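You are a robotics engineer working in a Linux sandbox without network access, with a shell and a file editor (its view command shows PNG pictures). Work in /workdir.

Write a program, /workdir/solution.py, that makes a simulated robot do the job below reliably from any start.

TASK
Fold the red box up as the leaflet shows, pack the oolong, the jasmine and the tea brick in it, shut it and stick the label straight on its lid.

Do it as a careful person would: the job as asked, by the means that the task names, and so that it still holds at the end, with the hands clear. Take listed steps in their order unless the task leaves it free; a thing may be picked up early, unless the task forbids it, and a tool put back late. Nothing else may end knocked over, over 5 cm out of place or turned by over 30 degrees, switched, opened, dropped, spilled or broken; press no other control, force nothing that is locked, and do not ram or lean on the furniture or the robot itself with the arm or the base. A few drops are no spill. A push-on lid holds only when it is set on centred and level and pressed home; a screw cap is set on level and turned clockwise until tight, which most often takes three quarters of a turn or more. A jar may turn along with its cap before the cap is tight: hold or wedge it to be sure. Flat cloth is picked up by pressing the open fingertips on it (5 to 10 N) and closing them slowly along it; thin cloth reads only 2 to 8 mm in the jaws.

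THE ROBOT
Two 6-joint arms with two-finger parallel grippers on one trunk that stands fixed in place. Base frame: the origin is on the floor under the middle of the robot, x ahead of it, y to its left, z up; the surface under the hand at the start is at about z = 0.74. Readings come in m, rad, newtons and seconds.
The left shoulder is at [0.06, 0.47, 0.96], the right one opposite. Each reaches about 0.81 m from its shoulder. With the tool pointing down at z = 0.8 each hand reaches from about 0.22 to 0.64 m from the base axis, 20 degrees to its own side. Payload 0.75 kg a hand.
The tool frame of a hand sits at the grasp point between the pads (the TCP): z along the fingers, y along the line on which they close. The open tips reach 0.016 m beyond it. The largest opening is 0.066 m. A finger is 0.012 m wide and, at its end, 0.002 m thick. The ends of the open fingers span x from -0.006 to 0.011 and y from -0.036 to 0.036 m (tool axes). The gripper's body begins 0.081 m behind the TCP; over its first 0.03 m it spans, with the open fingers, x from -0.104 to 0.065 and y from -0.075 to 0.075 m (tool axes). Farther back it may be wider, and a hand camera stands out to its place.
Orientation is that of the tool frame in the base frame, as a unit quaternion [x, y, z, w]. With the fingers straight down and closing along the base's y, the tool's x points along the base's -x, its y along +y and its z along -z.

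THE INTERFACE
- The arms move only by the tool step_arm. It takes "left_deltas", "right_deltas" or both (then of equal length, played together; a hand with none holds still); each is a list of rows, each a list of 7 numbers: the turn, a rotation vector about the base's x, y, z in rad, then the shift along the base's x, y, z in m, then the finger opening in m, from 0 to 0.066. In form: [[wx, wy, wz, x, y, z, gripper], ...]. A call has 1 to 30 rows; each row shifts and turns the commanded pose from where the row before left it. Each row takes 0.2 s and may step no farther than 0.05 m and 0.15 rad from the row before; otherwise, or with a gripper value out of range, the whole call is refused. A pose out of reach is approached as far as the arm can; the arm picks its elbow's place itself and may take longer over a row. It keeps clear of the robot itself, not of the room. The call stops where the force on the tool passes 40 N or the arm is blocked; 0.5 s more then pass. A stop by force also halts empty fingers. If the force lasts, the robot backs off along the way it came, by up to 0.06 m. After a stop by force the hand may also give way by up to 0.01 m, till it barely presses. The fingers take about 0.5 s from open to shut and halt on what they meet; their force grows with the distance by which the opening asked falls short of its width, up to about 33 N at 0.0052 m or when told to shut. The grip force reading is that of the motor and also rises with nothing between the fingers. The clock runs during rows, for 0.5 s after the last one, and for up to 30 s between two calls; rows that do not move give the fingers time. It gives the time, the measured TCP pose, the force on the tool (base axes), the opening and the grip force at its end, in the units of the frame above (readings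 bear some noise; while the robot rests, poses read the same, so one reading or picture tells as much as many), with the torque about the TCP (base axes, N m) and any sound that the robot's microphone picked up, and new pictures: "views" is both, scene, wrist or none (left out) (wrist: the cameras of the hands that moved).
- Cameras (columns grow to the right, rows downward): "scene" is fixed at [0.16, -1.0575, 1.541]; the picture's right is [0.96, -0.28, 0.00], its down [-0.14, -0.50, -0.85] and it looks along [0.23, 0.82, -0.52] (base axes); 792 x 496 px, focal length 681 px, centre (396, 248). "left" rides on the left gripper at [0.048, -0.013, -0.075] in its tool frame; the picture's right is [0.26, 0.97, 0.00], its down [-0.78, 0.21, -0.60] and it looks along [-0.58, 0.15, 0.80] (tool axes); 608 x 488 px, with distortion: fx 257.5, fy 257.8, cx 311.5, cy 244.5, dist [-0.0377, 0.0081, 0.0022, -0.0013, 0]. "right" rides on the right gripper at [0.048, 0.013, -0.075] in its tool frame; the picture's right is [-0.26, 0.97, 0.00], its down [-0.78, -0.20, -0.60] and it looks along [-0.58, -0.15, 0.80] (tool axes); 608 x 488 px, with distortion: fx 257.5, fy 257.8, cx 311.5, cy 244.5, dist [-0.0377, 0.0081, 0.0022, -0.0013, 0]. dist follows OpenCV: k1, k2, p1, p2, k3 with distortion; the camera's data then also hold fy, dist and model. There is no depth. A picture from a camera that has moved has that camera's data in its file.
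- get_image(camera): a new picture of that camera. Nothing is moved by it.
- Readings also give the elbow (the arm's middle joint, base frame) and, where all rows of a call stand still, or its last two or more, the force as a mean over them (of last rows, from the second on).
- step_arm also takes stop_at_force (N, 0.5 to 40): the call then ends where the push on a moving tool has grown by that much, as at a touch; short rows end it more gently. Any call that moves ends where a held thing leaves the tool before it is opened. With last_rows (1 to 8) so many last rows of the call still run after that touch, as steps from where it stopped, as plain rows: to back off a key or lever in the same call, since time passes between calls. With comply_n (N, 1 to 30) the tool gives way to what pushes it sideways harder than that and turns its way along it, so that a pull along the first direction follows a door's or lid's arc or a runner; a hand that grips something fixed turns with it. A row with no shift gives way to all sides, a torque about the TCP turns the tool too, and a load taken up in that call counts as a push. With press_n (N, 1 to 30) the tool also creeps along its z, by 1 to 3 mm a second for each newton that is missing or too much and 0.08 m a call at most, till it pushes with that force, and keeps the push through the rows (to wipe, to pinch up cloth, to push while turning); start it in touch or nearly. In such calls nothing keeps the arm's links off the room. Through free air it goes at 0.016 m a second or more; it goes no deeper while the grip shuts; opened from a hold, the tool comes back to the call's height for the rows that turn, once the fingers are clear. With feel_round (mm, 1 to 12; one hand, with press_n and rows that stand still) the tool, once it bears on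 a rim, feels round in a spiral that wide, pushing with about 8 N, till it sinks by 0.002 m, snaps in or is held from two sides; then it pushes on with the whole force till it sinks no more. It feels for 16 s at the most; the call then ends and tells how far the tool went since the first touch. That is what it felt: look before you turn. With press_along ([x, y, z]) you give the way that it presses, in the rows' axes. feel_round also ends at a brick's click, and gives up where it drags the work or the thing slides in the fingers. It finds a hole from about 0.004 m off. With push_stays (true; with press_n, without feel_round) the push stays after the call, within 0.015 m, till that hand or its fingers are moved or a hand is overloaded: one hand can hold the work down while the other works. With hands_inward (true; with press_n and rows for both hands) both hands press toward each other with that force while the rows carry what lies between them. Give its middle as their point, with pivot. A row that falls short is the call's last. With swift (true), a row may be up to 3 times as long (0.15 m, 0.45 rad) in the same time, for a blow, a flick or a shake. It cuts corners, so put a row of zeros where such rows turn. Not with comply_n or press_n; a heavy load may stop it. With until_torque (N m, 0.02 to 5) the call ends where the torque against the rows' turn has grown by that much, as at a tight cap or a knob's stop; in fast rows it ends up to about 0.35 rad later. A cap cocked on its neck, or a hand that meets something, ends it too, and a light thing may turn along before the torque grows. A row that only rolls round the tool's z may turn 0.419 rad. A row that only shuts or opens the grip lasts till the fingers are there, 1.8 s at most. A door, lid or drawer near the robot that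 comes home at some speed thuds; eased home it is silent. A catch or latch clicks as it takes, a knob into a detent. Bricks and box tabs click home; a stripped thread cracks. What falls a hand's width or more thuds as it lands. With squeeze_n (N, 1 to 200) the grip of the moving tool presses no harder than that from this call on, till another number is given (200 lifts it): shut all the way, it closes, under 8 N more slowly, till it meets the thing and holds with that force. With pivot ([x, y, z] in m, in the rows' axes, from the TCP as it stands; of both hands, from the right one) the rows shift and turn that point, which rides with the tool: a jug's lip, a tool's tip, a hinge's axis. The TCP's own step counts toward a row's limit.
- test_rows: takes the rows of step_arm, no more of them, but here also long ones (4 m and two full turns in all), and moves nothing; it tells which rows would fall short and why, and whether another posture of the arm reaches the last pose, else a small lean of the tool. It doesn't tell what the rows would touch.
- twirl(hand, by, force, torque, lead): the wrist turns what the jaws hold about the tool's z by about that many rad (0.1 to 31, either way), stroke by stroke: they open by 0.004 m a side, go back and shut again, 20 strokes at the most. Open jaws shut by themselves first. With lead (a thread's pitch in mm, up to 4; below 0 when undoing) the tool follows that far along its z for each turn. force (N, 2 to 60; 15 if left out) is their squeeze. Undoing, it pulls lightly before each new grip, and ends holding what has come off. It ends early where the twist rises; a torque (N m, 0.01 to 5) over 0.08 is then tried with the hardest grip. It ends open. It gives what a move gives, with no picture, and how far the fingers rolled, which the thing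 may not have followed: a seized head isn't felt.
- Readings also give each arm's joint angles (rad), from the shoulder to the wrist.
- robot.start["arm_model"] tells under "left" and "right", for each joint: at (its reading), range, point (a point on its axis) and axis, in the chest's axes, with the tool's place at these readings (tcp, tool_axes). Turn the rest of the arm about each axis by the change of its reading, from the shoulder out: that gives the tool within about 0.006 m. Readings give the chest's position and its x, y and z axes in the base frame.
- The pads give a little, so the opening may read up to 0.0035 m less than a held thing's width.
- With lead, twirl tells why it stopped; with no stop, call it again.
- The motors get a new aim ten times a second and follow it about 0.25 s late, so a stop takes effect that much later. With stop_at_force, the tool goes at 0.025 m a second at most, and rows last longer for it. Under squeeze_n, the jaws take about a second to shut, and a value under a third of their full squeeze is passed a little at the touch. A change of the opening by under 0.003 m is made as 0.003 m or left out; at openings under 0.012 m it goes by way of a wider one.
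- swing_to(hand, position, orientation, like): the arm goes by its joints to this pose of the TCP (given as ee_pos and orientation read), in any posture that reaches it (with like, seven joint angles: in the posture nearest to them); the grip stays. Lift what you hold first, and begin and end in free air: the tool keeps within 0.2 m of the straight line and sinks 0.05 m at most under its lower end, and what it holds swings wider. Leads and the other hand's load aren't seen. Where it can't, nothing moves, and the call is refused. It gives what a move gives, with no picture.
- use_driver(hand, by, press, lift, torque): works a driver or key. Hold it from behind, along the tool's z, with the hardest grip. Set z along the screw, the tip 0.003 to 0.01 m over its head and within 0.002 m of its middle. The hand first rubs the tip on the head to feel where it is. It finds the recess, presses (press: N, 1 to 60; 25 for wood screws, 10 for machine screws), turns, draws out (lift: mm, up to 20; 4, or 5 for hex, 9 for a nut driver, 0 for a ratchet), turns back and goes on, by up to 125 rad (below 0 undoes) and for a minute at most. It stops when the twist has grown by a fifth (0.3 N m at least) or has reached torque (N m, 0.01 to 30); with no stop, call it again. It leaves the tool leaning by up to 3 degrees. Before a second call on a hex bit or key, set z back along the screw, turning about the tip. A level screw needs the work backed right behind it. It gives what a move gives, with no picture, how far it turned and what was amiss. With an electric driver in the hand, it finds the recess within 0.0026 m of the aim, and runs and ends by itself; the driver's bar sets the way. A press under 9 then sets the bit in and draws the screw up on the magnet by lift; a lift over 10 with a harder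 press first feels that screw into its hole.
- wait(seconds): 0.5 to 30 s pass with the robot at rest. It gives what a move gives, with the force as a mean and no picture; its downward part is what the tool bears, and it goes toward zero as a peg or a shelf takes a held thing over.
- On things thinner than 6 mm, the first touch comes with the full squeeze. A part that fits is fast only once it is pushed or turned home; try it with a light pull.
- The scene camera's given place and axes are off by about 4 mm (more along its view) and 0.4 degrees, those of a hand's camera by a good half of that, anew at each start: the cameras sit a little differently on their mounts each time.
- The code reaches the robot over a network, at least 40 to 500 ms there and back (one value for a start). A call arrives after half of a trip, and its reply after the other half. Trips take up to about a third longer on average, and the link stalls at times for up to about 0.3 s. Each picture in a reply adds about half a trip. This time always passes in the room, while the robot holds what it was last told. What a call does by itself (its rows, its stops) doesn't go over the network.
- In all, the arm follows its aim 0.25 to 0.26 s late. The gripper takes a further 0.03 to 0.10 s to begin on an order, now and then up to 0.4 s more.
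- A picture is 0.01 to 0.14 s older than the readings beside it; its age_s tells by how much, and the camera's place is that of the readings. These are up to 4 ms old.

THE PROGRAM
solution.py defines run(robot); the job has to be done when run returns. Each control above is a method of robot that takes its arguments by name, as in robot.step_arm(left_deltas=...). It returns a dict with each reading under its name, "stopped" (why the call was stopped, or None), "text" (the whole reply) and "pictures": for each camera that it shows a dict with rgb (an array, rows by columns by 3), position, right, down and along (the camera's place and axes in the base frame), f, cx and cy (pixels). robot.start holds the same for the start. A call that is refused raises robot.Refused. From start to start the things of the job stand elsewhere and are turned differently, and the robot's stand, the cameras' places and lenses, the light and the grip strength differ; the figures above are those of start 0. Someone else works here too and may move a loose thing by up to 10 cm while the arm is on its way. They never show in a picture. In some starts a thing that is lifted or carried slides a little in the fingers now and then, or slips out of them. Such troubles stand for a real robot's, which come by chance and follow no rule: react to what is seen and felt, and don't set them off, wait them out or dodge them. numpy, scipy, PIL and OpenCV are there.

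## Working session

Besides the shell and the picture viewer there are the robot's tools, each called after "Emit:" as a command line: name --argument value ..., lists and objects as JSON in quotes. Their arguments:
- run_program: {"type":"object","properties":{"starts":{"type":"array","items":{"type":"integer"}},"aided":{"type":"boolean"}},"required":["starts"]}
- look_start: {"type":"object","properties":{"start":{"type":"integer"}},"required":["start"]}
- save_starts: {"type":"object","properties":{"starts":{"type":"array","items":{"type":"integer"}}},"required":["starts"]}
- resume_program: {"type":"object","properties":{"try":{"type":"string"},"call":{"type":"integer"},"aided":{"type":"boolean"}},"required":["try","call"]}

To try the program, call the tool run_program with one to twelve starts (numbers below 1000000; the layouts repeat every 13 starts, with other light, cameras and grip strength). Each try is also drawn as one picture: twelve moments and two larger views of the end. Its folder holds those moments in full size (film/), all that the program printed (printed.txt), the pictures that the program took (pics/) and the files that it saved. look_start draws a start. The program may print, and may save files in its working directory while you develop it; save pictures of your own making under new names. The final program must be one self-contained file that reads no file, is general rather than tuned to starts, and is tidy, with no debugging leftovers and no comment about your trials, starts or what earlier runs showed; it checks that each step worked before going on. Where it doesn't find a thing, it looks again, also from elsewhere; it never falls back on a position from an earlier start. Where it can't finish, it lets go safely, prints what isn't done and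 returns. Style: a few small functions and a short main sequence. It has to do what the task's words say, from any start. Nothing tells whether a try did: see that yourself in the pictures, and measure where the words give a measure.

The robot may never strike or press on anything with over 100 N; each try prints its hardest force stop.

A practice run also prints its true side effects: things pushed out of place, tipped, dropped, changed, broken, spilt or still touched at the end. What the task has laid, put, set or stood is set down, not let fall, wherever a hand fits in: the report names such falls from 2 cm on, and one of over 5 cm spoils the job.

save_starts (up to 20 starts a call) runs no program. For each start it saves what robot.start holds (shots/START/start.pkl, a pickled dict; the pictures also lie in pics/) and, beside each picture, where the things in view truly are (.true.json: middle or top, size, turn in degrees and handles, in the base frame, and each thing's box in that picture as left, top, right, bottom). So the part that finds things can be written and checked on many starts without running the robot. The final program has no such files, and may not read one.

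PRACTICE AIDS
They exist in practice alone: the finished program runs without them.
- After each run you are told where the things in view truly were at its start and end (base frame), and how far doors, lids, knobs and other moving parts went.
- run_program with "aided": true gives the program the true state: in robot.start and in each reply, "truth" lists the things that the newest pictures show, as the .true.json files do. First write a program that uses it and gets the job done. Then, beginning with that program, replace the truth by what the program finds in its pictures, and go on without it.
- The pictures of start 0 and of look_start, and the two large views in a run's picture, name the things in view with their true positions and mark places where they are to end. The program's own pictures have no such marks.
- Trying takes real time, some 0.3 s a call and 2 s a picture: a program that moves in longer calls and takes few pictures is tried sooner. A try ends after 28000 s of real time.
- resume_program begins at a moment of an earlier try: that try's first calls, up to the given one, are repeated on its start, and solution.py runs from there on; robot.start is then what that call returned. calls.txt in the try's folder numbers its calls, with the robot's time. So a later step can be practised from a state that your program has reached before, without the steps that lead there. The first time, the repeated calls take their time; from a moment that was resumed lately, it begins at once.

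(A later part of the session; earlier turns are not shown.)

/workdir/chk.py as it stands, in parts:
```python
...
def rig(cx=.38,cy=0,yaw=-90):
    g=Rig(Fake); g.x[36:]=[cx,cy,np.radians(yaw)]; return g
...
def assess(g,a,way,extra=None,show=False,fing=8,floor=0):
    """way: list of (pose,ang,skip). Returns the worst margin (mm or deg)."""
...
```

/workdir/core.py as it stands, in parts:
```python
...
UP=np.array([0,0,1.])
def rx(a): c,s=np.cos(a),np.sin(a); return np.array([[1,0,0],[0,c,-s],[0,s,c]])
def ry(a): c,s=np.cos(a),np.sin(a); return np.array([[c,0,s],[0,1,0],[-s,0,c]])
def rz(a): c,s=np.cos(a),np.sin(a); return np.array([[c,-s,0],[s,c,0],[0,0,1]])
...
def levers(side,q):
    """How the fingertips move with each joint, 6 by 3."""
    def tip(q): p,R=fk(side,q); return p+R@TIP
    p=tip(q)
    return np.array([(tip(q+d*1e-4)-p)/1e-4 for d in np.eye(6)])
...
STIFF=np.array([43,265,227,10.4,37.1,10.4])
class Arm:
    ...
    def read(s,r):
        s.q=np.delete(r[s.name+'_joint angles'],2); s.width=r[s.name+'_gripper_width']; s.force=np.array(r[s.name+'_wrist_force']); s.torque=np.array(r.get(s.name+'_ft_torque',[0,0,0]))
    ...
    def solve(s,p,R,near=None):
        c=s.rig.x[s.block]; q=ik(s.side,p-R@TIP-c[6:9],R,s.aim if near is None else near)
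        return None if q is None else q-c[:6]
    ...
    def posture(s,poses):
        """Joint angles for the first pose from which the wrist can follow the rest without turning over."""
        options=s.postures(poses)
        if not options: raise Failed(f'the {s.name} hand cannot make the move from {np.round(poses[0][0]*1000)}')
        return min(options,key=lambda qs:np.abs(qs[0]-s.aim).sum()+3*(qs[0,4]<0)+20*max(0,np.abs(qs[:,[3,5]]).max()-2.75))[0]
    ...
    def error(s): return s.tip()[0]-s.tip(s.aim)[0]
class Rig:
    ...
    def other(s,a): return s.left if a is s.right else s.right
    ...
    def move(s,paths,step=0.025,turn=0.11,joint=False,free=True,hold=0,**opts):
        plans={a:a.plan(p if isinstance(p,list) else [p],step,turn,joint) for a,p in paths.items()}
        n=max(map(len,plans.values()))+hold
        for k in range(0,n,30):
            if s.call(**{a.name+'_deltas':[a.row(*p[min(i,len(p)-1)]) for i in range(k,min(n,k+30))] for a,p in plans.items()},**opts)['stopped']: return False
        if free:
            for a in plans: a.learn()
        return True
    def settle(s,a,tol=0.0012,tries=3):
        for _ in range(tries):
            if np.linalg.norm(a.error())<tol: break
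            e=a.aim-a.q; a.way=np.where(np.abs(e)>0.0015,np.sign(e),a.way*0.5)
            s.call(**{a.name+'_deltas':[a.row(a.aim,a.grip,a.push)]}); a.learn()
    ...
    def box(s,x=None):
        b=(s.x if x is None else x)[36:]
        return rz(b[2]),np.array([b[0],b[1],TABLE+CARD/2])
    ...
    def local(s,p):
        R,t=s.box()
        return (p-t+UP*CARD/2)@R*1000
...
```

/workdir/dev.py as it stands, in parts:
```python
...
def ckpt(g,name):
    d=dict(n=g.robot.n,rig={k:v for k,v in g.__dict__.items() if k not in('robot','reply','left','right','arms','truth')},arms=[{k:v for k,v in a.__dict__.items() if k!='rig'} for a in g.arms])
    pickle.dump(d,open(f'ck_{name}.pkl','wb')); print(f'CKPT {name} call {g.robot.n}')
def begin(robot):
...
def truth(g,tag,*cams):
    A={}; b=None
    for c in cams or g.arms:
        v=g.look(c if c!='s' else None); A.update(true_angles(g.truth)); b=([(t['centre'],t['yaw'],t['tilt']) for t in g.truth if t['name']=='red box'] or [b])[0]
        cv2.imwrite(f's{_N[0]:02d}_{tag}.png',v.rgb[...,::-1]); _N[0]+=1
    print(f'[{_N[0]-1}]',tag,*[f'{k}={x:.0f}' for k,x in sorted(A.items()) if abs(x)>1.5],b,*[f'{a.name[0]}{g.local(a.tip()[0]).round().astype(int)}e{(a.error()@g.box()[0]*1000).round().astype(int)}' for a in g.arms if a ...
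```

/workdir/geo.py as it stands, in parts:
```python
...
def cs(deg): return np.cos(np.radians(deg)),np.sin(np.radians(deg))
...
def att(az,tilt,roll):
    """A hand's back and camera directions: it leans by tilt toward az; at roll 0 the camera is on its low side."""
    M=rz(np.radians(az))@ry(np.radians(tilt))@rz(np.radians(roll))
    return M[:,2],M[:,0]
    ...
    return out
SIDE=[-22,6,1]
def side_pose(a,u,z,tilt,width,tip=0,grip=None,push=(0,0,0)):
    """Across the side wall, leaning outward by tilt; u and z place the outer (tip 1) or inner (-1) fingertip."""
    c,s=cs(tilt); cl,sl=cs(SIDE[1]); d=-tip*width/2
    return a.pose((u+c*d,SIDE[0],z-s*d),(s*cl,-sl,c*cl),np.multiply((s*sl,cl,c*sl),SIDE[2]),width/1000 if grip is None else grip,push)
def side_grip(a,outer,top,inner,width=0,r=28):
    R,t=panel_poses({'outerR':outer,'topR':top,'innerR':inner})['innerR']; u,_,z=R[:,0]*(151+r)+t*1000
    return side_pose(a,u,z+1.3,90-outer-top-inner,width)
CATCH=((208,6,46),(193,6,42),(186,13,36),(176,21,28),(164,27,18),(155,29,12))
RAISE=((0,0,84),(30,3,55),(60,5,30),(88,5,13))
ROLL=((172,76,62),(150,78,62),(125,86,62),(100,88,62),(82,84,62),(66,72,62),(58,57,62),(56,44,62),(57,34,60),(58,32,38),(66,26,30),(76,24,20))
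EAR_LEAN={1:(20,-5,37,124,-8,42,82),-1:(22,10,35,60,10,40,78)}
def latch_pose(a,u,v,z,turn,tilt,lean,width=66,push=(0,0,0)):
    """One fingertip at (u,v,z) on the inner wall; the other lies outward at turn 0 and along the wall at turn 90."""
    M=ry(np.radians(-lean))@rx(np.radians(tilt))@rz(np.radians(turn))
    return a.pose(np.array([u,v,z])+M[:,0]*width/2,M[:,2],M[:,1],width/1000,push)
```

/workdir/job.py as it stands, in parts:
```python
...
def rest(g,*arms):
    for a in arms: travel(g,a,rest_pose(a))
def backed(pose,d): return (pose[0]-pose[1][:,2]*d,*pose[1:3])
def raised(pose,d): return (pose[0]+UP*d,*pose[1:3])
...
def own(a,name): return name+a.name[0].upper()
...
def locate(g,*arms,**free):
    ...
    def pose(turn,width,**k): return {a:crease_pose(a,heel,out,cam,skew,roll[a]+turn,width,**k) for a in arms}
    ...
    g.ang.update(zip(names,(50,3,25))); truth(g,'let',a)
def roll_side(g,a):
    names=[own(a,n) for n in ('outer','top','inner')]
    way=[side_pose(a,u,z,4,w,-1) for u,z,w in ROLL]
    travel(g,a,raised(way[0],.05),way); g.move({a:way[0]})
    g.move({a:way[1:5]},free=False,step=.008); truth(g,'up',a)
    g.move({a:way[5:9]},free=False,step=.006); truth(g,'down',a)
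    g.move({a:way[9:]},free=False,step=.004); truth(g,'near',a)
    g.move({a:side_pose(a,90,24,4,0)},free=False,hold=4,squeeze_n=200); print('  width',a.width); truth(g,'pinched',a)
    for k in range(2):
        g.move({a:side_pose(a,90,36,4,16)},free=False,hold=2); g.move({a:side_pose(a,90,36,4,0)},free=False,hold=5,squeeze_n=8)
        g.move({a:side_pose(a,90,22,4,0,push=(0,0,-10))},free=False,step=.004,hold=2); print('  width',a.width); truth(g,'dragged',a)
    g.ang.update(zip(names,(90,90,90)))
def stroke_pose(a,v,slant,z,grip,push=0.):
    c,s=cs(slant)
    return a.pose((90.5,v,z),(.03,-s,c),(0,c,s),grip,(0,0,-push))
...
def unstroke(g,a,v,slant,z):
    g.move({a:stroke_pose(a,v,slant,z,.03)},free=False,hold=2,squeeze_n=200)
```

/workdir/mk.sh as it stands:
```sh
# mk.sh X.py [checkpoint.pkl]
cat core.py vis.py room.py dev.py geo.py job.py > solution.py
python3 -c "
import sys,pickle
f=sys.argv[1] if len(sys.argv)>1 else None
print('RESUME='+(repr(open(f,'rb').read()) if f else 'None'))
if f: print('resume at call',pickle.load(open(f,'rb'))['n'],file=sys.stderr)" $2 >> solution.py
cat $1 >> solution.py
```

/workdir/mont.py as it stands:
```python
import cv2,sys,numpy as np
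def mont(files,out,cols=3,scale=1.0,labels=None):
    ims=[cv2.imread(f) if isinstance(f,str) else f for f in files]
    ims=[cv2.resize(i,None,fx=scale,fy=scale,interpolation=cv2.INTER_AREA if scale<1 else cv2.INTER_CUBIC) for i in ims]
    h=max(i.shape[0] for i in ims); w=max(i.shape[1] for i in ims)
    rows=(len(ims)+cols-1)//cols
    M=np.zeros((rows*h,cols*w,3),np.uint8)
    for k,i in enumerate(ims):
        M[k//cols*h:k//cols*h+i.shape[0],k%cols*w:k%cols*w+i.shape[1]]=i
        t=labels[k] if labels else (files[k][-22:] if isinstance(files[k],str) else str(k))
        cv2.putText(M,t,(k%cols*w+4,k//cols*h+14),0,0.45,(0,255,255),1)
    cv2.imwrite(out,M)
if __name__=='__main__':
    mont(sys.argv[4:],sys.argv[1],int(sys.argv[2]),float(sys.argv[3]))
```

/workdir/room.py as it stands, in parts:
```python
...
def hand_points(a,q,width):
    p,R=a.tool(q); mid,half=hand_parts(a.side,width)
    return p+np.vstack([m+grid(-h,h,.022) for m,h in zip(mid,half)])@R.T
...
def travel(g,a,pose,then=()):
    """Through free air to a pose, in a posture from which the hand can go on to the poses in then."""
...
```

```bash
cd /workdir && python3 - <<'E'
s=open('geo.py').read()
i=s.index('def latch_pose')
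s=s[:i]+'''def thumb_pose(a,u,z,lean,turn=0,push=(0,0,0),high=False):
    """Two fingertips in a row along a side wall, the rear one higher; u and z place the low or the high one."""
    M=rz(np.radians(-turn))@ry(np.radians(-lean))@rx(np.radians(32)); half=M[:,1]*22.5
    point=np.array([u,21,z])+half*[1,0,1]*(-1 if high else 1)
    return a.pose(point,M[:,2],M[:,0],.045,push)
'''
open('geo.py','w').write(s)
E
cat > t.py <<'E'
exec(open('/workdir/chk.py').read())
g=rig(.38,.027,-93)
base=dict(front=88,back=89,bearL=88,bearR=90,fearL=88,fearR=90,innerL=19)
for a in g.arms[::-1]:
  k=a.name[0].upper(); b=g.other(a)
  ang={**base,'outer'+k:90,'top'+k:50,'inner'+k:125}
  for lean in (0,25):
    c,s=cs(30); hp=b.pose((90.5,14,7+lean),ry(np.radians(lean))@[.03,-s,c],(0,c,s),0); q=b.posture([hp]); E=hand_points(b,q,0); print('holder',np.degrees(q))
    way=[(thumb_pose(a,*p),ang,('outer'+k,'top'+k,'inner'+k)) for p in ((172,76,-10),(125,86,-10),(82,84,-5),(58,57,0),(56,40,5),(64,34,12,20),(79,27,15,20))]
    print(assess(g,a,way,extra=E,show=['x']))
  for w in way:
    p,R=w[0][:2]; print(g.local(p+R[:,1]*.0225),g.local(p-R[:,1]*.0225))
E
python3 t.py
```

```text
holder [ 56.2  36.  105.8 -53.6  28.4 -81.3]
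  {} [ 54  20 115 -51  28  13] low 126
  {} [ 58  24 105 -44  34   7] low 136 f2-:22 f0-:26 f1-:27
  {} [ 61  32  91 -39  45   1] low 136 f2-:21 f3-:25 f0-:26
  {} [ 63  41  80 -38  52  -1] low 111 d405:14 f2-:20 rail:22
  {} [ 64  46  74 -38  57  -4] low 92 d405:0 f2-:20 rail:22
  {} [ 64  58  52 -33  82   2] low 81 d405:0 rail:9 motor:13
  {} [ 64  58  54 -33  82   1] low 72 d405:0 rail:3 f3-:13
  joints 10
-3.2478266532266735
holder [  48.5   28.8  120.3 -150.7    9.6    9.2]
  {} [ 54  20 115 -51  28  13] low 126
  {} [ 58  24 105 -44  34   7] low 136 f2-:22 f0-:26 f1-:27
  {} [ 61  32  91 -39  45   1] low 136 f2-:21 f3-:25 f0-:26
  {} [ 63  41  80 -38  52  -1] low 111 d405:14 f2-:20 rail:22
  {} [ 64  46  74 -38  57  -4] low 92 d405:0 f2-:20 rail:22
  {} [ 64  58  52 -33  82   2] low 81 d405:0 rail:9 f2-:14
  {} [ 64  58  54 -33  82   1] low 72 rail:3 d405:12 f3-:13
  joints 10
-2.5991313924906607
[172.    1.9  76. ] [176.1  40.1  99.5]
[125.    1.9  86. ] [129.1  40.1 109.5]
[82.   1.9 84. ] [ 84.1  40.1 107.8]
[58.   1.9 57. ] [58.  40.1 80.8]
[56.   1.9 40. ] [53.9 40.1 63.8]
[64.   2.2 34. ] [72.4 39.8 57.3]
[79.  2. 27.] [86.3 40.  50. ]
holder [ 61.7  42.2  92.2 -44.3  38.9 -82.2]
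  {} [ 45  15 123 -53  18   3] low 126
  {} [ 50  18 115 -46  24  -1] low 136 f2+:22 f0+:26 f1+:27
  {} [ 56  25 104 -42  34  -4] low 136 f2+:21 f3+:25 f0+:26
  {} [ 59  33  96 -43  40  -3] low 111 d405:14 f2+:20 rail:22
  {} [ 60  37  92 -43  45  -4] low 92 d405:0 f2+:20 rail:22
  {} [ 61  46  76 -37  67   2] low 81 d405:0 rail:9 motor:13
  {} [ 61  47  77 -37  68   1] low 72 d405:0 rail:3 f3+:13
  joints 6
-3.3639739067239627
holder [ 56.8  33.  110.8 -95.2  13.6 -35.2]
  {} [ 45  15 123 -53  18   3] low 126
  {} [ 50  18 115 -46  24  -1] low 136 f2+:22 f0+:26 f1+:27
  {} [ 56  25 104 -42  34  -4] low 136 f2+:21 f3+:25 f0+:26
  {} [ 59  33  96 -43  40  -3] low 111 d405:14 f2+:20 rail:22
  {} [ 60  37  92 -43  45  -4] low 92 d405:0 f2+:20 rail:22
  {} [ 61  46  76 -37  67   2] low 81 d405:0 rail:9 f2+:14
  {} [ 61  47  77 -37  68   1] low 72 rail:3 d405:12 f3+:13
  joints 6
-2.742654354843652
[-176.1   40.1   99.5] [-172.     1.9   76. ]
[-129.1   40.1  109.5] [-125.     1.9   86. ]
[-84.1  40.1 107.8] [-82.    1.9  84. ]
[-58.   40.1  80.8] [-58.    1.9  57. ]
[-53.9  40.1  63.8] [-56.    1.9  40. ]
[-72.4  39.8  57.3] [-64.    2.2  34. ]
[-86.3  40.   50. ] [-79.   2.  27.]
```

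```bash
cd /workdir && cat >> geo.py <<'E'
def fork_pose(a,lift=0.,push=0.,lean=(8,35),width=.014):
    return a.pose((88,0,26+lift),*att(*lean,90-lean[0]),width,(0,0,-push))
E
cat > t.py <<'E'
exec(open('/workdir/chk.py').read())
g=rig(.38,.027,-93)
base=dict(front=88,back=89,bearL=88,bearR=90,fearL=88,fearR=90,innerL=19)
for a in g.arms[::-1]:
  k=a.name[0].upper(); b=g.other(a); o=b.name[0].upper()
  ang={**base,'outer'+k:90,'top'+k:50,'inner'+k:125}
  for lean in ((0,35),(10,35),(0,45)):
    hp=fork_pose(b,lean=lean); print(assess(g,b,[(hp,ang,('bear'+o,'fear'+o))],show=['x']))
  hp=fork_pose(b,lean=(5,35));q=b.posture([hp]); E=hand_points(b,q,0.014)
  way=[(thumb_pose(a,*p),ang,('outer'+k,'top'+k,'inner'+k)) for p in ((172,76,-10),(125,86,-10),(82,84,-5),(58,57,0),(56,40,5),(64,34,12,20),(79,27,15,20))]
  print(assess(g,a,way,extra=E,show=['x']))
  print(assess(g,a,way,show=['x']))
E
python3 t.py
```

```text
  {} [  35   33  108 -119  -34  -19] low 62 cam:11
  joints 22
10.78560238469545
  {} [  34   36  103 -126  -41  -11] low 61 cam:11 motor:18 rail:23
  joints 29
10.982464122294214
  {} [ 32  35 112  81  39 140] low 41 cam:25 rail:27
  joints 27
23.924360766914983
  {} [ 54  20 115 -51  28  13] low 126
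  {} [ 58  24 105 -44  34   7] low 136 f2-:22 f0-:26 f1-:27
  {} [ 61  32  91 -39  45   1] low 136 f2-:21 f3-:25 f0-:26
  {} [ 63  41  80 -38  52  -1] low 111 f2-:20 rail:22 f3-:25
  {} [ 64  46  74 -38  57  -4] low 92 f2-:20 d405:21 rail:22
  {} [ 64  58  52 -33  82   2] low 81 d405:1 rail:9 f2-:14
  {} [ 64  58  54 -33  82   1] low 72 rail:3 d405:12 f3-:13
  joints 10
-0.5718613856946986
  {} [ 54  20 115 -51  28  13] low 126
  {} [ 58  24 105 -44  34   7] low 136 f2-:22 f0-:26 f1-:27
  {} [ 61  32  91 -39  45   1] low 136 f2-:21 f3-:25 f0-:26
  {} [ 63  41  80 -38  52  -1] low 111 f2-:20 rail:22 f3-:25
  {} [ 64  46  74 -38  57  -4] low 92 f2-:20 rail:22 f3+:22
  {} [ 64  58  52 -33  82   2] low 81 rail:9 f2-:14 f3-:17
  {} [ 64  58  54 -33  82   1] low 72 rail:3 f3-:13 f2-:14
  joints 10
2.6272691591554294
  {} [  43   35  104 -119  -27   -6] low 62 cam:11
  joints 15
10.207622823612525
  {} [  41   37  100 -124  -35    0] low 61 cam:11 motor:18 rail:23
  joints 23
10.936213108441388
  {} [ 40  37 109  89  31 144] low 41 cam:25
  joints 19
18.667386265226195
  {} [ 45  15 123 -53  18   3] low 126
  {} [ 50  18 115 -46  24  -1] low 136 f2+:22 f0+:26 f1+:27
  {} [ 56  25 104 -42  34  -4] low 136 f2+:21 f3+:25 f0+:26
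  {} [ 59  33  96 -43  40  -3] low 111 f2+:20 rail:22 f3+:25
  {} [ 60  37  92 -43  45  -4] low 92 f2+:20 d405:21 rail:22
  {} [ 61  46  76 -37  67   2] low 81 d405:1 rail:9 f2+:14
  {} [ 61  47  77 -37  68   1] low 72 rail:3 d405:12 f3+:13
  joints 6
-0.8477332784588247
  {} [ 45  15 123 -53  18   3] low 126
  {} [ 50  18 115 -46  24  -1] low 136 f2+:22 f0+:26 f1+:27
  {} [ 56  25 104 -42  34  -4] low 136 f2+:21 f3+:25 f0+:26
  {} [ 59  33  96 -43  40  -3] low 111 f2+:20 rail:22 f3+:25
  {} [ 60  37  92 -43  45  -4] low 92 f2+:20 rail:22 f3-:22
  {} [ 61  46  76 -37  67   2] low 81 rail:9 f2+:14 f3+:17
  {} [ 61  47  77 -37  68   1] low 72 rail:3 f3+:13 f2+:14
  joints 6
1.8871858738349694
```

```bash
cd /workdir && python3 - <<'E'
s=open('geo.py').read()
i=s.index('def fork_pose')
s=s[:i]+'''def lid_pose(a,grip,away=0.,push=0.,slant=62,cam=1,z=88):
    c,s=cs(slant)
    return a.pose((68+s*away,52,z+c*away),(s,0,c),(c*cam,0,-s*cam),grip,(0,0,-push))
'''
s=s.replace('rx(np.radians(32))','rx(np.radians(36))')
open('geo.py','w').write(s)
E
cat > t.py <<'E'
exec(open('/workdir/chk.py').read())
g=rig(.38,.027,-93)
base=dict(front=88,back=89,bearL=88,bearR=90,fearL=88,fearR=90,innerL=19)
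for a in g.arms[::-1]:
  k=a.name[0].upper(); b=g.other(a); o=b.name[0].upper()
  ang={**base,'outer'+k:90,'top'+k:50,'inner'+k:125}
  for slant,cam in ((45,1),(62,1),(75,1),(45,-1),(62,-1)):
    print(slant,cam,assess(g,b,[(lid_pose(b,w,aw,0,slant,cam),ang,('lid','back','wing'+o)) for w,aw in ((.04,75),(0,0))],show=['x']))
  hp=lid_pose(b,0);q=b.posture([hp]); E=hand_points(b,q,0.0)
  way=[(thumb_pose(a,*p),ang,('outer'+k,'top'+k,'inner'+k)) for p in ((172,76,-10),(125,86,-10),(82,84,-5),(58,57,0),(56,40,5),(64,34,12,20),(79,27,15,20))]
  print(assess(g,a,way,extra=E,show=['x']))
E
python3 t.py
```

```text
  {} [  24   24  101   57   52 -104] low 158
  {} [  31   34   96   62   45 -107] low 105 cam:16 d405:23 rail:24
  joints 33
45 1 16.021941606786577
  {} [  18   31  107 -100  -60   49] low 109
  {} [ 26  38 101 -93 -54  48] low 74 rail:24 cam:27 d405:30
  joints 42
62 1 24.28952063068762
  {} [ 14  39 107 -89 -71  35] low 70
  {} [ 24  44 101 -81 -66  36] low 50 rail:29
  joints 36
75 1 29.068855146185044
  {} [ 24  25 101  57  52  74] low 135
  {} [30 34 97 63 45 72] low 82 cam:10 rail:24
  joints 33
45 -1 9.967403399826196
  {} [ 17  31 107  80  60  48] low 75
  {} [ 26  39 101  87  55  47] low 40 cam:14 d405:24 rail:24
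  joints 43
62 -1 14.316289297732535
  {} [ 56  20 117 -62  29  24] low 119
  {} [ 59  24 107 -53  35  17] low 129 f2-:26 f0-:27 f1-:28
  {} [ 63  32  92 -46  45   8] low 129 f2-:24 f0-:27 f1-:28
  {} [ 65  41  81 -44  51   4] low 104 f2-:24 f0-:28 f1-:28
  {} [ 66  46  76 -43  56   1] low 85 f3+:19 f2-:23 f0-:26
  {} [ 65  58  53 -37  81   4] low 75 rail:15 f2-:18 f3+:18
  {} [ 65  58  55 -37  82   3] low 66 rail:10 f4+:13 f3+:15
  joints 11
8.23797791587289
  {} [ 32  24 101  59  42 -97] low 158
  {} [ 37  35  94  64  37 -98] low 105 cam:16 d405:23 rail:24
  joints 25
45 1 15.871259953016066
  {} [ 26  29 110 -89 -51  48] low 109
  {} [ 34  38 101 -83 -46  48] low 74 rail:24 cam:27 d405:30
  joints 34
62 1 24.165049248618292
  {} [ 23  37 112 -76 -64  31] low 70
  {} [ 32  44 102 -69 -59  33] low 50 rail:29
  joints 37
75 1 29.10978690148881
  {} [ 31  24 102  60  42  82] low 135
  {} [37 35 95 65 37 80] low 82 cam:10 rail:24
  joints 25
45 -1 9.945946354408376
  {} [ 25  30 111  92  51  47] low 75
  {} [ 33  39 101  98  46  46] low 40 cam:14 rail:24
  joints 34
62 -1 14.312249766472021
  {} [ 46  15 126 -72  19  22] low 119
  {} [ 52  18 117 -60  24  14] low 129 f2+:26 f0+:27 f1+:28
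  {} [ 57  25 106 -51  34   6] low 129 f2+:24 f0+:27 f1+:28
  {} [ 60  33  98 -51  40   5] low 104 f2+:24 f0+:28 f1+:28
  {} [ 62  37  94 -50  45   3] low 85 f3-:19 f2+:23 f0+:26
  {} [ 63  47  77 -41  67   6] low 75 rail:15 f2+:18 f3-:18
  {} [ 62  47  78 -42  68   5] low 66 rail:10 f4-:13 f3-:15
  joints 7
5.6463562834768215
```

```bash
cd /workdir && cat >> job.py <<'E'
def hold_lid(g,a):
    travel(g,a,lid_pose(a,.05,75),[lid_pose(a,0)]); g.move({a:lid_pose(a,.05)},step=.015); g.settle(a)
    g.move({a:lid_pose(a,0)},free=False,hold=2,squeeze_n=200); print('  width',a.width); g.move({a:lid_pose(a,0,push=4)},free=False)
def release_lid(g,a):
    g.move({a:[lid_pose(a,0),lid_pose(a,.05),lid_pose(a,.05)]},free=False); g.move({a:lid_pose(a,.05,80)},step=.015)
THUMB=((172,76,-10),(150,78,-10),(125,86,-10),(100,88,-8),(82,84,-5),(66,72,0),(58,57,0,10),(57,44,0,25),(62,35,0,35))
def thumb_side(g,a):
    way=[thumb_pose(a,*k) for k in THUMB]
    travel(g,a,raised(way[0],.05),way); g.move({a:way[0]})
    g.move({a:way[1:5]},free=False,step=.008); truth(g,'up',a)
    g.move({a:way[5:]},free=False,step=.006); truth(g,'down',a); g.loud=1
    g.move({a:thumb_pose(a,88,61,0,35,high=True)},free=False,step=.004); truth(g,'over',a)
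    g.move({a:thumb_pose(a,88,56,0,35,(0,0,-5),True)},free=False,step=.004); truth(g,'touch',a); ckpt(g,'touch')
    g.move({a:thumb_pose(a,88,55,14,24,(-1,0,-5),True)},free=False,turn=.04); truth(g,'in',a)
    g.move({a:thumb_pose(a,88,53,14,24,(-1,0,-18),True)},free=False,turn=.04); truth(g,'press',a)
    g.move({a:thumb_pose(a,88,53,17,18,(-1,0,-22),True)},free=False,turn=.03); truth(g,'more',a)
    g.move({a:[thumb_pose(a,88,58,14,26,high=True),thumb_pose(a,84,110,14,26,high=True)]},free=False,step=.008); truth(g,'off',a); g.loud=0
E
cat > e.py <<'E'
def run(robot):
    g=begin(robot); L,R=g.arms
    unstroke(g,L,14,30,8); g.move({L:backed(stroke_pose(L,14,30,8,.03),.07)}); rest(g,L,R)
    locate(g,L,R,front=3,back=3,outerR=8,innerR=8); hold_lid(g,L); truth(g,'held',R); ckpt(g,'held')
    thumb_side(g,R)
E
sh mk.sh e.py runs/037_start7/ck_raisedR.pkl
```

```text
resume at call 286
```

Emit:
resume_program --try "037_start7" --call 286 --aided true

```text
start 7: the program ran to its end; ended at 616 s after 29 calls; force stops 0; side effects: gift box lid is still touched; gift box flap is still touched; picture: runs/039_start7/film.png
truly, at the start (base frame, m): red box middle [0.358, -0.025, 0.741], turned -88.0 degrees; oolong middle [0.382, 0.275, 0.758], turned -54.0 degrees; red box inside top [0.362, -0.025, 0.743], turned -88.0 degrees; jasmine middle [0.301, 0.354, 0.758], turned 36.0 degrees; tea brick middle [0.54, 0.345, 0.751], turned 130.0 degrees; label middle [0.579, -0.317, 0.815], turned -82.0 degrees; red box front wall middle [0.281, -0.029, 0.741], turned to 0.0 degrees (shut 90.0, open 0.0); red box right outer wall middle [0.363, -0.144, 0.741], turned to -0.0 degrees (shut 90.0, open 0.0); red box right front ear middle [0.287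, -0.141, 0.741], turned to -0.0 degrees (shut 90.0, open 0.0); red box back wall middle [0.435, -0.022, 0.741], turned to -0.0 degrees (shut 90.0, open 0.0); red box right wall top middle [0.364, -0.173, 0.741], turned to -0.0 degrees (shut 90.0, open 0.0); red box right back ear middle [0.438, -0.134, 0.741], turned to 0.0 degrees (shut 90.0, open 0.0); red box right inner wall middle [0.365, -0.201, 0.741], turned to 0.0 degrees (shut 90.0, open 0.0); red box left outer wall middle [0.353, 0.094, 0.741], turned to -0.0 degrees (shut 90.0, open 0.0); red box left front ear middle [0.278, 0.084, 0.741], turned to -0.0 degrees (shut 90.0, open 0.0); red box lid middle [0.51, -0.019, 0.741], turned to -0.0 degrees (shut 90.0, open 0.0)
truly, at the end (base frame, m): red box middle [0.374, 0.033, 0.742], turned -93.0 degrees; oolong middle [0.406, 0.418, 0.758], turned -53.0 degrees; red box inside top [0.378, 0.033, 0.743], turned -93.0 degrees; jasmine middle [0.301, 0.354, 0.758], turned 36.0 degrees; tea brick middle [0.54, 0.345, 0.751], turned 130.0 degrees; label middle [0.579, -0.317, 0.815], turned -82.0 degrees; red box left lid wing middle [0.437, 0.13, 0.843], turned to 0.1 degrees (shut 90.0, open 0.0); red box right lid wing middle [0.425, -0.071, 0.843], turned to -1.2 degrees (shut 90.0, open 0.0); red box right inner wall middle [0.367, -0.075, 0.803], turned to 80.3 degrees (shut 90.0, open 0.0); red box lid middle [0.431, 0.029, 0.842], turned to 4.2 degrees (shut 90.0, open 0.0); red box left back ear middle [0.411, 0.121, 0.767], turned to 88.9 degrees (shut 90.0, open 0.0); red box right back ear middle [0.4, -0.06, 0.768], turned to 85.9 degrees (shut 90.0, open 0.0); red box right wall top middle [0.366, -0.093, 0.785], turned to 11.3 degrees (shut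 90.0, open 0.0); red box right outer wall middle [0.367, -0.076, 0.762], turned to 52.0 degrees (shut 90.0, open 0.0); red box right front ear middle [0.336, -0.056, 0.769], turned to 87.0 degrees (shut 90.0, open 0.0); red box back wall middle [0.428, 0.03, 0.767], turned to 84.9 degrees (shut 90.0, open 0.0)
truly, parts that move: red box front wall turns from 90 (shut) to 0 (open) degrees: 0 at the start, 0 to 85.8 on the way, 82.7 at the end; red box right outer wall turns from 90 (shut) to 0 (open) degrees: -0 at the start, -0 to 90.6 on the way, 52 at the end; red box right front ear turns from 90 (shut) to 0 (open) degrees: -0 at the start, -0 to 89.9 on the way, 87 at the end; red box back wall turns from 90 (shut) to 0 (open) degrees: -0 at the start, -0 to 89.8 on the way, 84.9 at the end; red box right wall top turns from 90 (shut) to 0 (open) degrees: -0 at the start, -0.7 to 20 on the way, 11.3 at the end; red box right back ear turns from 90 (shut) to 0 (open) degrees: 0 at the start, 0 to 90.2 on the way, 85.9 at the end; red box right inner wall turns from 90 (shut) to 0 (open) degrees: 0 at the start, 0 to 138.5 on the way, 80.3 at the end; red box left outer wall turns from 90 (shut) to 0 (open) degrees: -0 at the start, -0 to 3.3 on the way, 0.1 at the end
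   locate 0.86 [(259, 0.9), (181, 1.0)] front=86/nan back=86/nan outerR=48/48 innerR=26/29 [0.9 0.5 2. ]
  width 0.0018
[0] held back=89 bearL=89 fearL=88 innerL=19 innerR=29 ([0.383, 0.034, 0.742], -93.0, 0) l[-66  51  87]e[ 2 -1 -1]
CKPT held call 297
[1] up back=89 bearL=89 bearR=89 fearR=89 innerR=38 outerR=89 topR=4 ([0.383, 0.035, 0.742], -93.0, 0) l[-67  51  87]e[ 1 -1 -1] r[85 22 98]e[2 1 1]
[2] down back=89 bearL=89 bearR=89 fearR=89 innerR=127 outerR=86 topR=10 ([0.383, 0.035, 0.741], -93.0, 0) l[-67  50  87]e[ 1 -2 -1] r[71 22 49]e[-1  1  1]
    304 r F[-20.5   8.3  -3.3] T[ -8.7  -5.4 -20. ] w45.0 g0.1 p[75.1 20.  46.1] e[-2.5 -1.  -1.7] r[ 0.7  0.6 -0.3]
[3] over back=90 bearL=89 bearR=89 fearR=89 innerR=134 outerR=89 topR=9 ([0.383, 0.035, 0.741], -93.0, 0) l[-67  50  88]e[ 1 -2  0] r[75 20 46]e[-2 -1 -2]
    306 r F[ 1.9  0.6 14.4] T[ 31.1 -40.5  11. ] w45.6 g2.3 p[74.  18.7 44.1] e[-3.5 -2.3  1.3] r[-0.3  1.3 -0.5]
[4] touch back=90 bearL=89 bearR=89 fearR=89 innerR=133 outerR=88 topR=9 ([0.383, 0.035, 0.741], -93.0, 0) l[-67  50  88]e[ 1 -2  0] r[74 19 44]e[-4 -2  1]
CKPT touch call 307
    308 r F[ 8.9 -5.2  5.7] T[ 2.4 32.2  0. ] w44.7 g0.0 p[72.7  7.6 36.4] e[-10.8 -13.4  -5.8] r[-1.7  2.6 -0.2]
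[5] in back=90 bearL=89 bearR=90 fearR=90 innerR=138 outerR=91 topR=17 ([0.382, 0.035, 0.741], -93.0, 0) l[-67  50  88]e[ 1 -2  0] r[73  8 36]e[-11 -13  -6]
    310 r F[ 4.7  6.1 27.6] T[-108.6   29.6   78. ] w41.6 g0.0 p[70.6 -0.8 27.4] e[-13.  -21.8 -12.8] r[-7.6  4.5 -0.4]
[6] press back=90 bearL=89 bearR=90 fearR=90 front=86 innerR=137 outerR=91 topR=20 ([0.379, 0.035, 0.741], -95.0, 0) l[-65  48  88]e[ 3 -4  0] r[71 -1 27]e[-13 -22 -13]
    312 r F[-22.2  15.3  16.3] T[-96.3 -35.9 -40. ] w42.7 g0.1 p[ 68.9 -10.3  23.9] e[-17.2 -31.3 -16.5] r[-9.7  8.1 -4. ]
[7] more back=85 bearL=89 bearR=90 fearR=90 front=83 innerR=134 lid=4 outerR=90 topR=19 ([0.372, 0.033, 0.741], -95.0, 0) l[-63  46  87]e[ 5 -6 -1] r[ 69 -10  24]e[-17 -31 -16]
    314 r F[ 0.9 -0.2 -6.5] T[ 7.1 18.4 17. ] w44.8 g0.1 p[81.2 20.1 89.9] e[ 2.3 -0.9 -7.2] r[ 0.1 -1.2 -0. ]
[8] off back=85 bearL=89 bearR=86 fearR=87 innerR=80 lid=4 outerR=52 topR=11 ([0.374, 0.033, 0.742], -93.0, 0) l[-64  47  87]e[ 4 -5 -1] r[81 20 90]e[ 2 -1 -7]
```

```bash
cd /workdir && r=runs/039_start7; python3 mont.py v/a.png 2 0.9 $r/s02*.png $r/s03*.png $r/s04*.png $r/s05*.png
```

```text
(no output)
```

View /workdir/v/a.png

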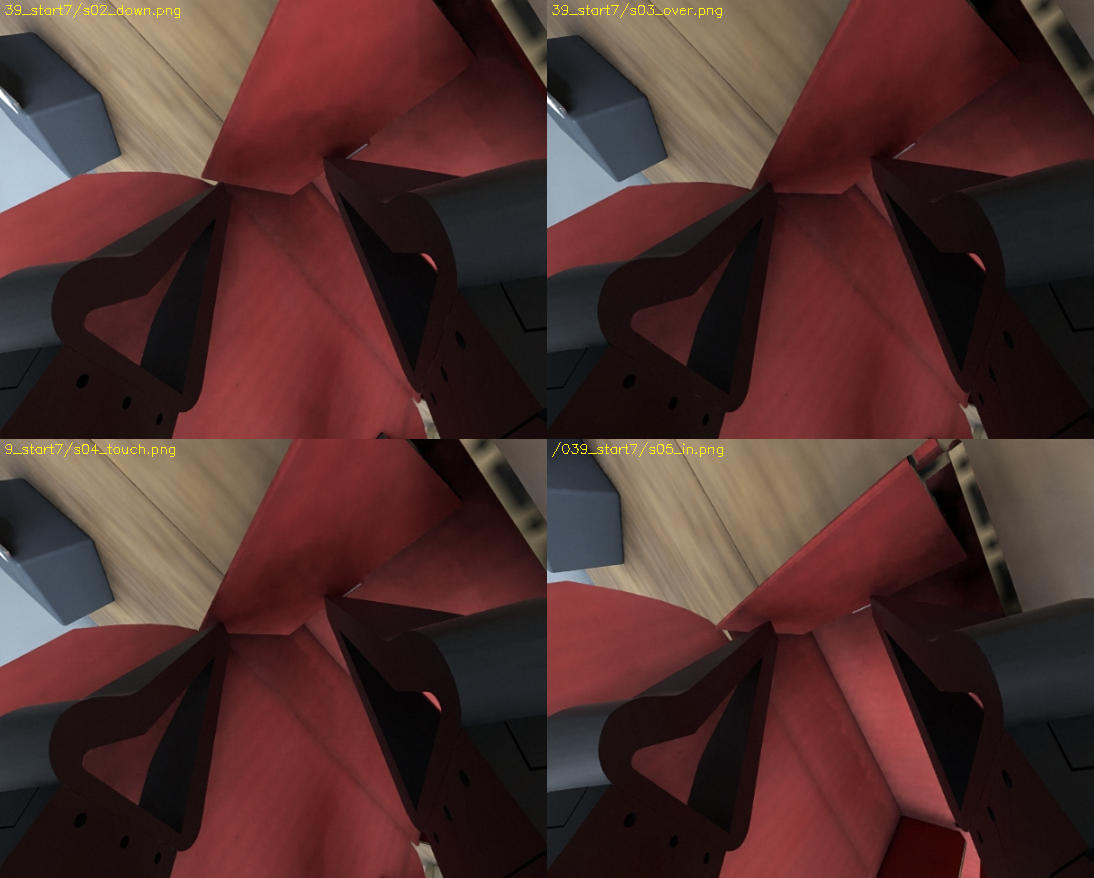

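```bash
cd /workdir && python3 - <<'E'
s=open('geo.py').read()
i=s.index('SIDE=[-22'); j=s.index('def side_grip')
s=s[:i]+'''def side_pose(a,u,z,tilt,width,tip=0,grip=None,push=(0,0,0),roll=0):
    """Across the side wall, leaning outward by tilt; u and z place the outer (tip 1) or inner (-1) fingertip.
    Rolled, the outer finger swings up and toward the lid."""
    M=ry(np.radians(tilt))@rx(np.radians(34))@rz(np.radians(roll))
    return a.pose(np.array([u,0,z])+M[:,0]*[-tip,1,-tip]*width/2,M[:,2],-M[:,1],width/1000 if grip is None else grip,push)
'''+s[j:]
i=s.index('def thumb_pose'); j=s.index('def lid_pose')
s=s[:i]+s[j:]
s=s.replace("ROLL=((172,76,62),(150,78,62),(125,86,62),(100,88,62),(82,84,62),(66,72,62),(58,57,62),(56,44,62),(57,34,60),(58,32,38),(66,26,30),(76,24,20))","ROLL=((172,76,62),(150,78,62),(125,86,62),(100,88,62),(82,84,62),(66,72,62),(58,57,62),(56,44,62),(57,35,60),(58,33,38),(66,30,30),(76,30,20))\nSWING=((80,34,16,0),(73,36,30,0),(71,37,46,15),(70,38,48,42),(70,38,48,58))")
open('geo.py','w').write(s)
s=open('job.py').read()
i=s.index('def roll_side'); j=s.index('def stroke_pose')
s=s[:i]+'''def steer(g,a,pose,limit,tol=.001,tries=5):
    """Lean on whatever is in the way, with no more than limit, until the fingertips are at the pose."""
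    F=a.push.copy()
    for _ in range(tries):
        g.move({a:(*pose[:3],F)},free=False,step=.004,turn=.06); e=a.error(); J=levers(a.side,a.q)
        if np.linalg.norm(e)<tol: break
        F=F-np.linalg.solve(J.T@(J/STIFF[:,None]),e)*.8; F*=min(1,limit/np.linalg.norm(F))
    return F
def roll_side(g,a):
    names=[own(a,n) for n in ('outer','top','inner')]
    way=[side_pose(a,u,z,0,w,-1) for u,z,w in ROLL]; swing=[side_pose(a,u,z,0,w,-1,roll=r) for u,z,w,r in SWING]
    travel(g,a,raised(way[0],.05),way+swing); g.move({a:way[0]})
    g.move({a:way[1:5]},free=False,step=.008); truth(g,'up',a)
    g.move({a:way[5:9]},free=False,step=.006); truth(g,'down',a)
    g.move({a:way[9:]},free=False,step=.004)
    g.move({a:side_pose(a,90,32,0,0)},free=False,hold=4,squeeze_n=200); print('  width',a.width); truth(g,'pinched',a)
    g.move({a:side_pose(a,90,30,0,0,push=(0,0,-12))},free=False,hold=4); g.robot.wait(seconds=6); truth(g,'pinched',a)
    g.move({a:side_pose(a,90,30,0,0)},free=False); ckpt(g,'pinched')
def latch_side(g,a):
    g.loud=1
    g.move({a:[side_pose(a,u,z,0,w,-1,roll=r) for u,z,w,r in SWING]},free=False,step=.005,turn=.08); truth(g,'swung',a)
    def thumb(u,z,tilt,roll,F=0): return (*side_pose(a,u,z,tilt,46,1,roll=roll)[:3],np.zeros(3)+F)
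    F=steer(g,a,thumb(90,62,0,64),4); truth(g,'over',a); print(F@g.box()[0])
    g.move({a:thumb(90,56,0,64,F-UP*6)},free=False,step=.003); truth(g,'touch',a); ckpt(g,'touch')
    g.move({a:thumb(89,55,-14,69,-UP*7)},free=False,turn=.04); truth(g,'in',a)
    g.move({a:thumb(88,53,-14,69,-UP*18)},free=False,turn=.04); truth(g,'press',a)
    g.move({a:thumb(88,53,-17,74,-UP*22)},free=False,turn=.03); truth(g,'more',a)
    g.move({a:[thumb(88,58,-14,66),thumb(84,110,-14,66)]},free=False,step=.008); truth(g,'off',a); g.loud=0
'''+s[j:]
s=s[:s.index('THUMB=')]
open('job.py','w').write(s)
E
cat > t.py <<'E'
exec(open('/workdir/chk.py').read())
g=rig(.38,.034,-93)
base=dict(front=88,back=89,bearL=88,bearR=90,fearL=88,fearR=90,innerL=19)
for a in g.arms[::-1]:
  k=a.name[0].upper(); b=g.other(a); o=b.name[0].upper()
  ang={**base,'outer'+k:90,'top'+k:50,'inner'+k:125}
  P=[side_pose(a,u,z,6,w,1) for u,z,w in CATCH[::5]]+[side_grip(a,*k) for k in RAISE[::3]]+[side_pose(a,u,z,0,w,-1) for u,z,w in ROLL[::4]]+[side_pose(a,90,30,0,9)]+[side_pose(a,u,z,0,w,-1,roll=r) for u,z,w,r in SWING[1:]]+[side_pose(a,90,56,0,46,1,roll=64),side_pose(a,88,53,-14,46,1,roll=69),side_pose(a,88,53,-17,46,1,roll=74)]
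  way=[(p,ang,('outer'+k,'top'+k,'inner'+k,'fear'+k,'bear'+k)) for p in P]
  print(assess(g,a,way,show=['x']))
for w in way[-5:]:
    p,R=w[0][:2]; print(g.local(p+R[:,1]*w[0][2]/2),g.local(p-R[:,1]*w[0][2]/2))
E
python3 t.py
```

```text
  {} [ 58  31 118 -74  28 130] low 45 f0-:18 f0+:23 f1-:24
  {} [ 61  31 110 -61  32 117] low 66
  {} [ 60  31 111 -62  31 118] low 65
  {} [ 67  43  75 -40  70  82] low 113 d405:28
  {} [ 58  21 117 -54  37 104] low 112
  {} [ 64  31  97 -44  47  96] low 120
  {} [ 65  40  90 -46  46 100] low 71 d405:21 f3+:29
  {} [ 65  40  91 -47  45 101] low 66 d405:21 f3+:26 f3-:27
  {} [ 65  40  91 -46  46 100] low 72 d405:21 f3+:29
  {} [ 64  39  91 -46  45  84] low 74 d405:17 f3+:24 f2+:28
  {} [ 64  40  89 -45  47  55] low 82 f3+:17 d405:19 f2+:24
  {} [ 64  40  87 -44  47  38] low 88 f3+:16 f2+:24 f2-:25
  {} [ 64  41  86 -44  47  32] low 82 f3+:13 f2+:21 f2-:23
  {} [ 65  49  73 -41  64  16] low 72 f3+:8 f4+:19 f2+:19
  {} [ 66  50  71 -41  67   9] low 68 f3+:9 f4+:18 f2+:19
  joints 16
5.710454440045076
  {} [  47   26  129 -105   20  146] low 45 f0+:18 f0-:23 f1+:24
  {} [ 51  25 124 -82  21 126] low 66
  {} [ 51  25 125 -84  21 127] low 65
  {} [ 63  31  97 -46  56  83] low 113 d405:28
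  {} [ 47  14 129 -66  25 102] low 112
  {} [ 57  22 113 -52  35  95] low 120
  {} [ 59  31 109 -58  33 103] low 71 d405:21 f3-:29
  {} [ 59  32 109 -59  33 105] low 66 d405:21 f3-:26 f3+:27
  {} [ 59  31 109 -57  33 103] low 72 d405:21 f3-:29
  {} [ 58  30 109 -57  33  87] low 74 d405:17 f3-:24 f2-:28
  {} [ 58  31 106 -54  34  56] low 82 f3-:17 d405:19 f2-:24
  {} [ 58  31 105 -53  35  39] low 88 f3-:16 f2-:24 f2+:25
  {} [ 58  32 104 -54  35  34] low 82 f3-:13 f2-:21 f2+:23
  {} [ 61  38  95 -49  50  18] low 72 f3-:8 f4-:19 f2-:19
  {} [ 61  39  93 -49  53  12] low 68 f3-:9 f4-:18 f2-:19
  joints 8
4.48043438335665
[-105.7   26.6   56. ] [-70.  -0.  38.]
[-95.4  33.7  60.8] [-70.  -0.  38.]
[-90.   34.3  56. ] [-69.8  -0.   32.9]
[-88.   35.6  53. ] [-77.8  -0.   25.7]
[-88.   36.7  53. ] [-83.1  -0.   25.6]
```

```bash
cd /workdir && sed -i 's/np.array(\[u,0,z\])+M\[:,0\]\*\[-tip,1,-tip\]/np.array([u,4,z])+M[:,0]*[-tip,1,-tip]/' geo.py && cat > e.py <<'E'
def run(robot):
    g=begin(robot); L,R=g.arms
    roll_side(g,R); latch_side(g,R)
E
sh mk.sh e.py runs/039_start7/ck_held.pkl
```

```text
resume at call 297
```

Emit:
resume_program --try "039_start7" --call 297 --aided true

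```text
start 7: the program ran to its end; ended at 642 s after 31 calls; force stops 0; side effects: gift box lid is still touched; picture: runs/040_start7/film.png
truly, at the start (base frame, m): red box middle [0.358, -0.025, 0.741], turned -88.0 degrees; oolong middle [0.382, 0.275, 0.758], turned -54.0 degrees; red box inside top [0.362, -0.025, 0.743], turned -88.0 degrees; jasmine middle [0.301, 0.354, 0.758], turned 36.0 degrees; tea brick middle [0.54, 0.345, 0.751], turned 130.0 degrees; label middle [0.579, -0.317, 0.815], turned -82.0 degrees; red box front wall middle [0.281, -0.029, 0.741], turned to 0.0 degrees (shut 90.0, open 0.0); red box right outer wall middle [0.363, -0.144, 0.741], turned to -0.0 degrees (shut 90.0, open 0.0); red box right front ear middle [0.287, -0.141, 0.741], turned to -0.0 degrees (shut 90.0, open 0.0); red box back wall middle [0.435, -0.022, 0.741], turned to -0.0 degrees (shut 90.0, open 0.0); red box right wall top middle [0.364, -0.173, 0.741], turned to -0.0 degrees (shut 90.0, open 0.0); red box right back ear middle [0.438, -0.134, 0.741], turned to 0.0 degrees (shut 90.0, open 0.0); red box right inner wall middle [0.365, -0.201, 0.741], turned to 0.0 degrees (shut 90.0, open 0.0); red box left outer wall middle [0.353, 0.094, 0.741], turned to -0.0 degrees (shut 90.0, open 0.0); red box left front ear middle [0.278, 0.084, 0.741], turned to -0.0 degrees (shut 90.0, open 0.0); red box lid middle [0.51, -0.019, 0.741], turned to -0.0 degrees (shut 90.0, open 0.0)
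truly, at the end (base frame, m): red box middle [0.383, 0.035, 0.742], turned -93.0 degrees; oolong middle [0.406, 0.418, 0.758], turned -53.0 degrees; red box inside top [0.387, 0.035, 0.743], turned -93.0 degrees; jasmine middle [0.301, 0.354, 0.758], turned 36.0 degrees; tea brick middle [0.54, 0.345, 0.751], turned 130.0 degrees; label middle [0.579, -0.317, 0.815], turned -82.0 degrees; red box left lid wing middle [0.441, 0.132, 0.844], turned to 0.1 degrees (shut 90.0, open 0.0); red box right lid wing middle [0.429, -0.068, 0.844], turned to -1.2 degrees (shut 90.0, open 0.0); red box right inner wall middle [0.376, -0.067, 0.798], turned to 74.1 degrees (shut 90.0, open 0.0); red box lid middle [0.435, 0.032, 0.843], turned to 0.9 degrees (shut 90.0, open 0.0); red box left back ear middle [0.417, 0.124, 0.767], turned to 88.9 degrees (shut 90.0, open 0.0); red box right wall top middle [0.375, -0.089, 0.786], turned to 32.9 degrees (shut 90.0, open 0.0); red box tuck flap middle [0.435, 0.032, 0.915], turned to -0.0 degrees (shut 90.0, open 0.0); red box right outer wall middle [0.376, -0.074, 0.762], turned to 52.1 degrees (shut 90.0, open 0.0); red box right front ear middle [0.343, -0.055, 0.77], turned to 84.7 degrees (shut 90.0, open 0.0); red box back wall middle [0.434, 0.032, 0.768], turned to 88.8 degrees (shut 90.0, open 0.0)
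truly, parts that move: red box front wall turns from 90 (shut) to 0 (open) degrees: 0 at the start, 0 to 86.2 on the way, 79 at the end; red box right outer wall turns from 90 (shut) to 0 (open) degrees: -0 at the start, -0 to 90.6 on the way, 52.1 at the end; red box right front ear turns from 90 (shut) to 0 (open) degrees: -0 at the start, -0 to 90 on the way, 84.7 at the end; red box back wall turns from 90 (shut) to 0 (open) degrees: -0 at the start, -0 to 90.5 on the way, 88.8 at the end; red box right wall top turns from 90 (shut) to 0 (open) degrees: -0 at the start, -0 to 58.8 on the way, 32.9 at the end; red box right back ear turns from 90 (shut) to 0 (open) degrees: 0 at the start, 0 to 89.1 on the way, 89.1 at the end; red box right inner wall turns from 90 (shut) to 0 (open) degrees: 0 at the start, 0 to 135.6 on the way, 74.1 at the end; red box left outer wall turns from 90 (shut) to 0 (open) degrees: -0 at the start, -0 to 1.4 on the way, 0.1 at the end
ont=86 innerR=121 outerR=90 topR=59 ([0.38, 0.035, 0.742], -94.0, 0) l[-66  49  88]e[ 2 -3  0] r[89 -3 32]e[-1 -7  2]
CKPT pinched call 310
    311 r F[ 6.7 -3.9  2.5] T[-6.6 11.7 -3. ] w48.8 g0.4 p[77.4 23.5 62.5] e[-5.4  2.6 13.1] r[-0.1  1.4 -0.4]
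[4] swung back=90 bearL=89 fearR=88 innerR=95 outerR=81 topR=35 ([0.384, 0.034, 0.744], -93.0, 1) l[-68  52  88]e[0 0 0] r[77 24 62]e[-5  3 13]
    313 r F[ 6.6 -3.4  2.6] T[-1.4  6.9  3. ] w45.8 g0.1 p[74.9 23.5 62.1] e[-5.   2.4 11.6] r[-0.2  0.7 -0.3]
    314 r F[-5.2  0.1  5.6] T[  1.7 -13.9 -16. ] w45.7 g0.0 p[74.3 22.8 59.1] e[-5.6  1.6  8.7] r[-1.   1.7 -0.7]
    315 r F[-8.1  1.9  5.1] T[ 6.7 26.4  7. ] w45.7 g0.1 p[75.8 22.4 57.5] e[-4.2  1.2  7. ] r[-1.3  1.7 -0.9]
    316 r F[-9.   1.5  4.7] T[ 0.4 11.   0. ] w45.8 g0.0 p[75.8 22.1 57.3] e[-4.2  1.   6.9] r[-1.4  1.7 -1. ]
    317 r F[-10.3   2.6   5.3] T[-11.3   6.4 -14. ] w45.8 g0.0 p[76.1 22.2 57.2] e[-3.8  1.1  6.7] r[-1.4  1.6 -0.9]
[5] over back=90 bearL=89 fearR=88 innerR=102 outerR=82 topR=29 ([0.382, 0.034, 0.742], -93.0, 0) l[-66  49  88]e[ 2 -3  0] r[76 22 57]e[-4  1  7]
[-0.3  0.9 -3.9]
    319 r F[-10.2   2.2  11.1] T[ -6.8  -4.3 -15. ] w45.7 g0.0 p[74.1 14.7 50.5] e[-5.9 -6.4  6.1] r[-3.1  3.5 -2.7]
[6] touch back=90 bearL=89 fearR=88 front=86 innerR=114 outerR=84 topR=20 ([0.382, 0.034, 0.742], -93.0, 0) l[-66  49  88]e[ 2 -3  0] r[74 15 51]e[-6 -6  6]
CKPT touch call 320
    321 r F[ 4.6 -4.8  5.3] T[ 1.7 25.1 17. ] w45.8 g0.1 p[75.9  8.1 40. ] e[ -8.  -13.7  -1.3] r[-3.7  2.5 -1.4]
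[7] in back=90 bearL=89 fearR=89 front=86 innerR=120 outerR=89 topR=36 ([0.381, 0.033, 0.742], -93.0, 0) l[-65  48  88]e[ 3 -4  0] r[76  8 40]e[ -8 -14  -1]
    323 r F[-9.7  8.  23.2] T[-85.6 -29.3  61. ] w43.5 g0.0 p[76.1  0.1 34.9] e[ -6.8 -21.7  -4.5] r[-7.   3.4 -2.5]
[8] press back=90 bearL=89 fearR=90 front=84 innerR=126 outerR=90 topR=45 ([0.38, 0.032, 0.742], -94.0, 0) l[-63  47  89]e[ 5 -5  1] r[76  0 35]e[ -7 -22  -4]
    325 r F[ 2.3  3.  20. ] T[-86.   17.7  -9. ] w43.8 g0.0 p[75.  -8.7 30.2] e[-10.6 -31.   -9.1] r[-9.9  7.4 -6.5]
[9] more back=90 bearL=89 fearR=90 front=79 innerR=121 outerR=90 topR=49 ([0.378, 0.032, 0.742], -95.0, 1) l[-62  47  89]e[ 6 -5  1] r[75 -9 30]e[-11 -31  -9]
    327 r F[ 0.6 -0.4 -4.5] T[ 8.  20.4 17. ] w45.8 g0.1 p[ 76.1  24.2 102.2] e[-1.6  2.8  5.9] r[-0.2  0.2 -0.5]
[10] off back=89 bearL=89 fearR=85 innerR=74 outerR=52 topR=33 ([0.383, 0.035, 0.742], -93.0, 0) l[-67  52  89]e[1 0 1] r[ 76  24 102]e[-2  3  6]
```

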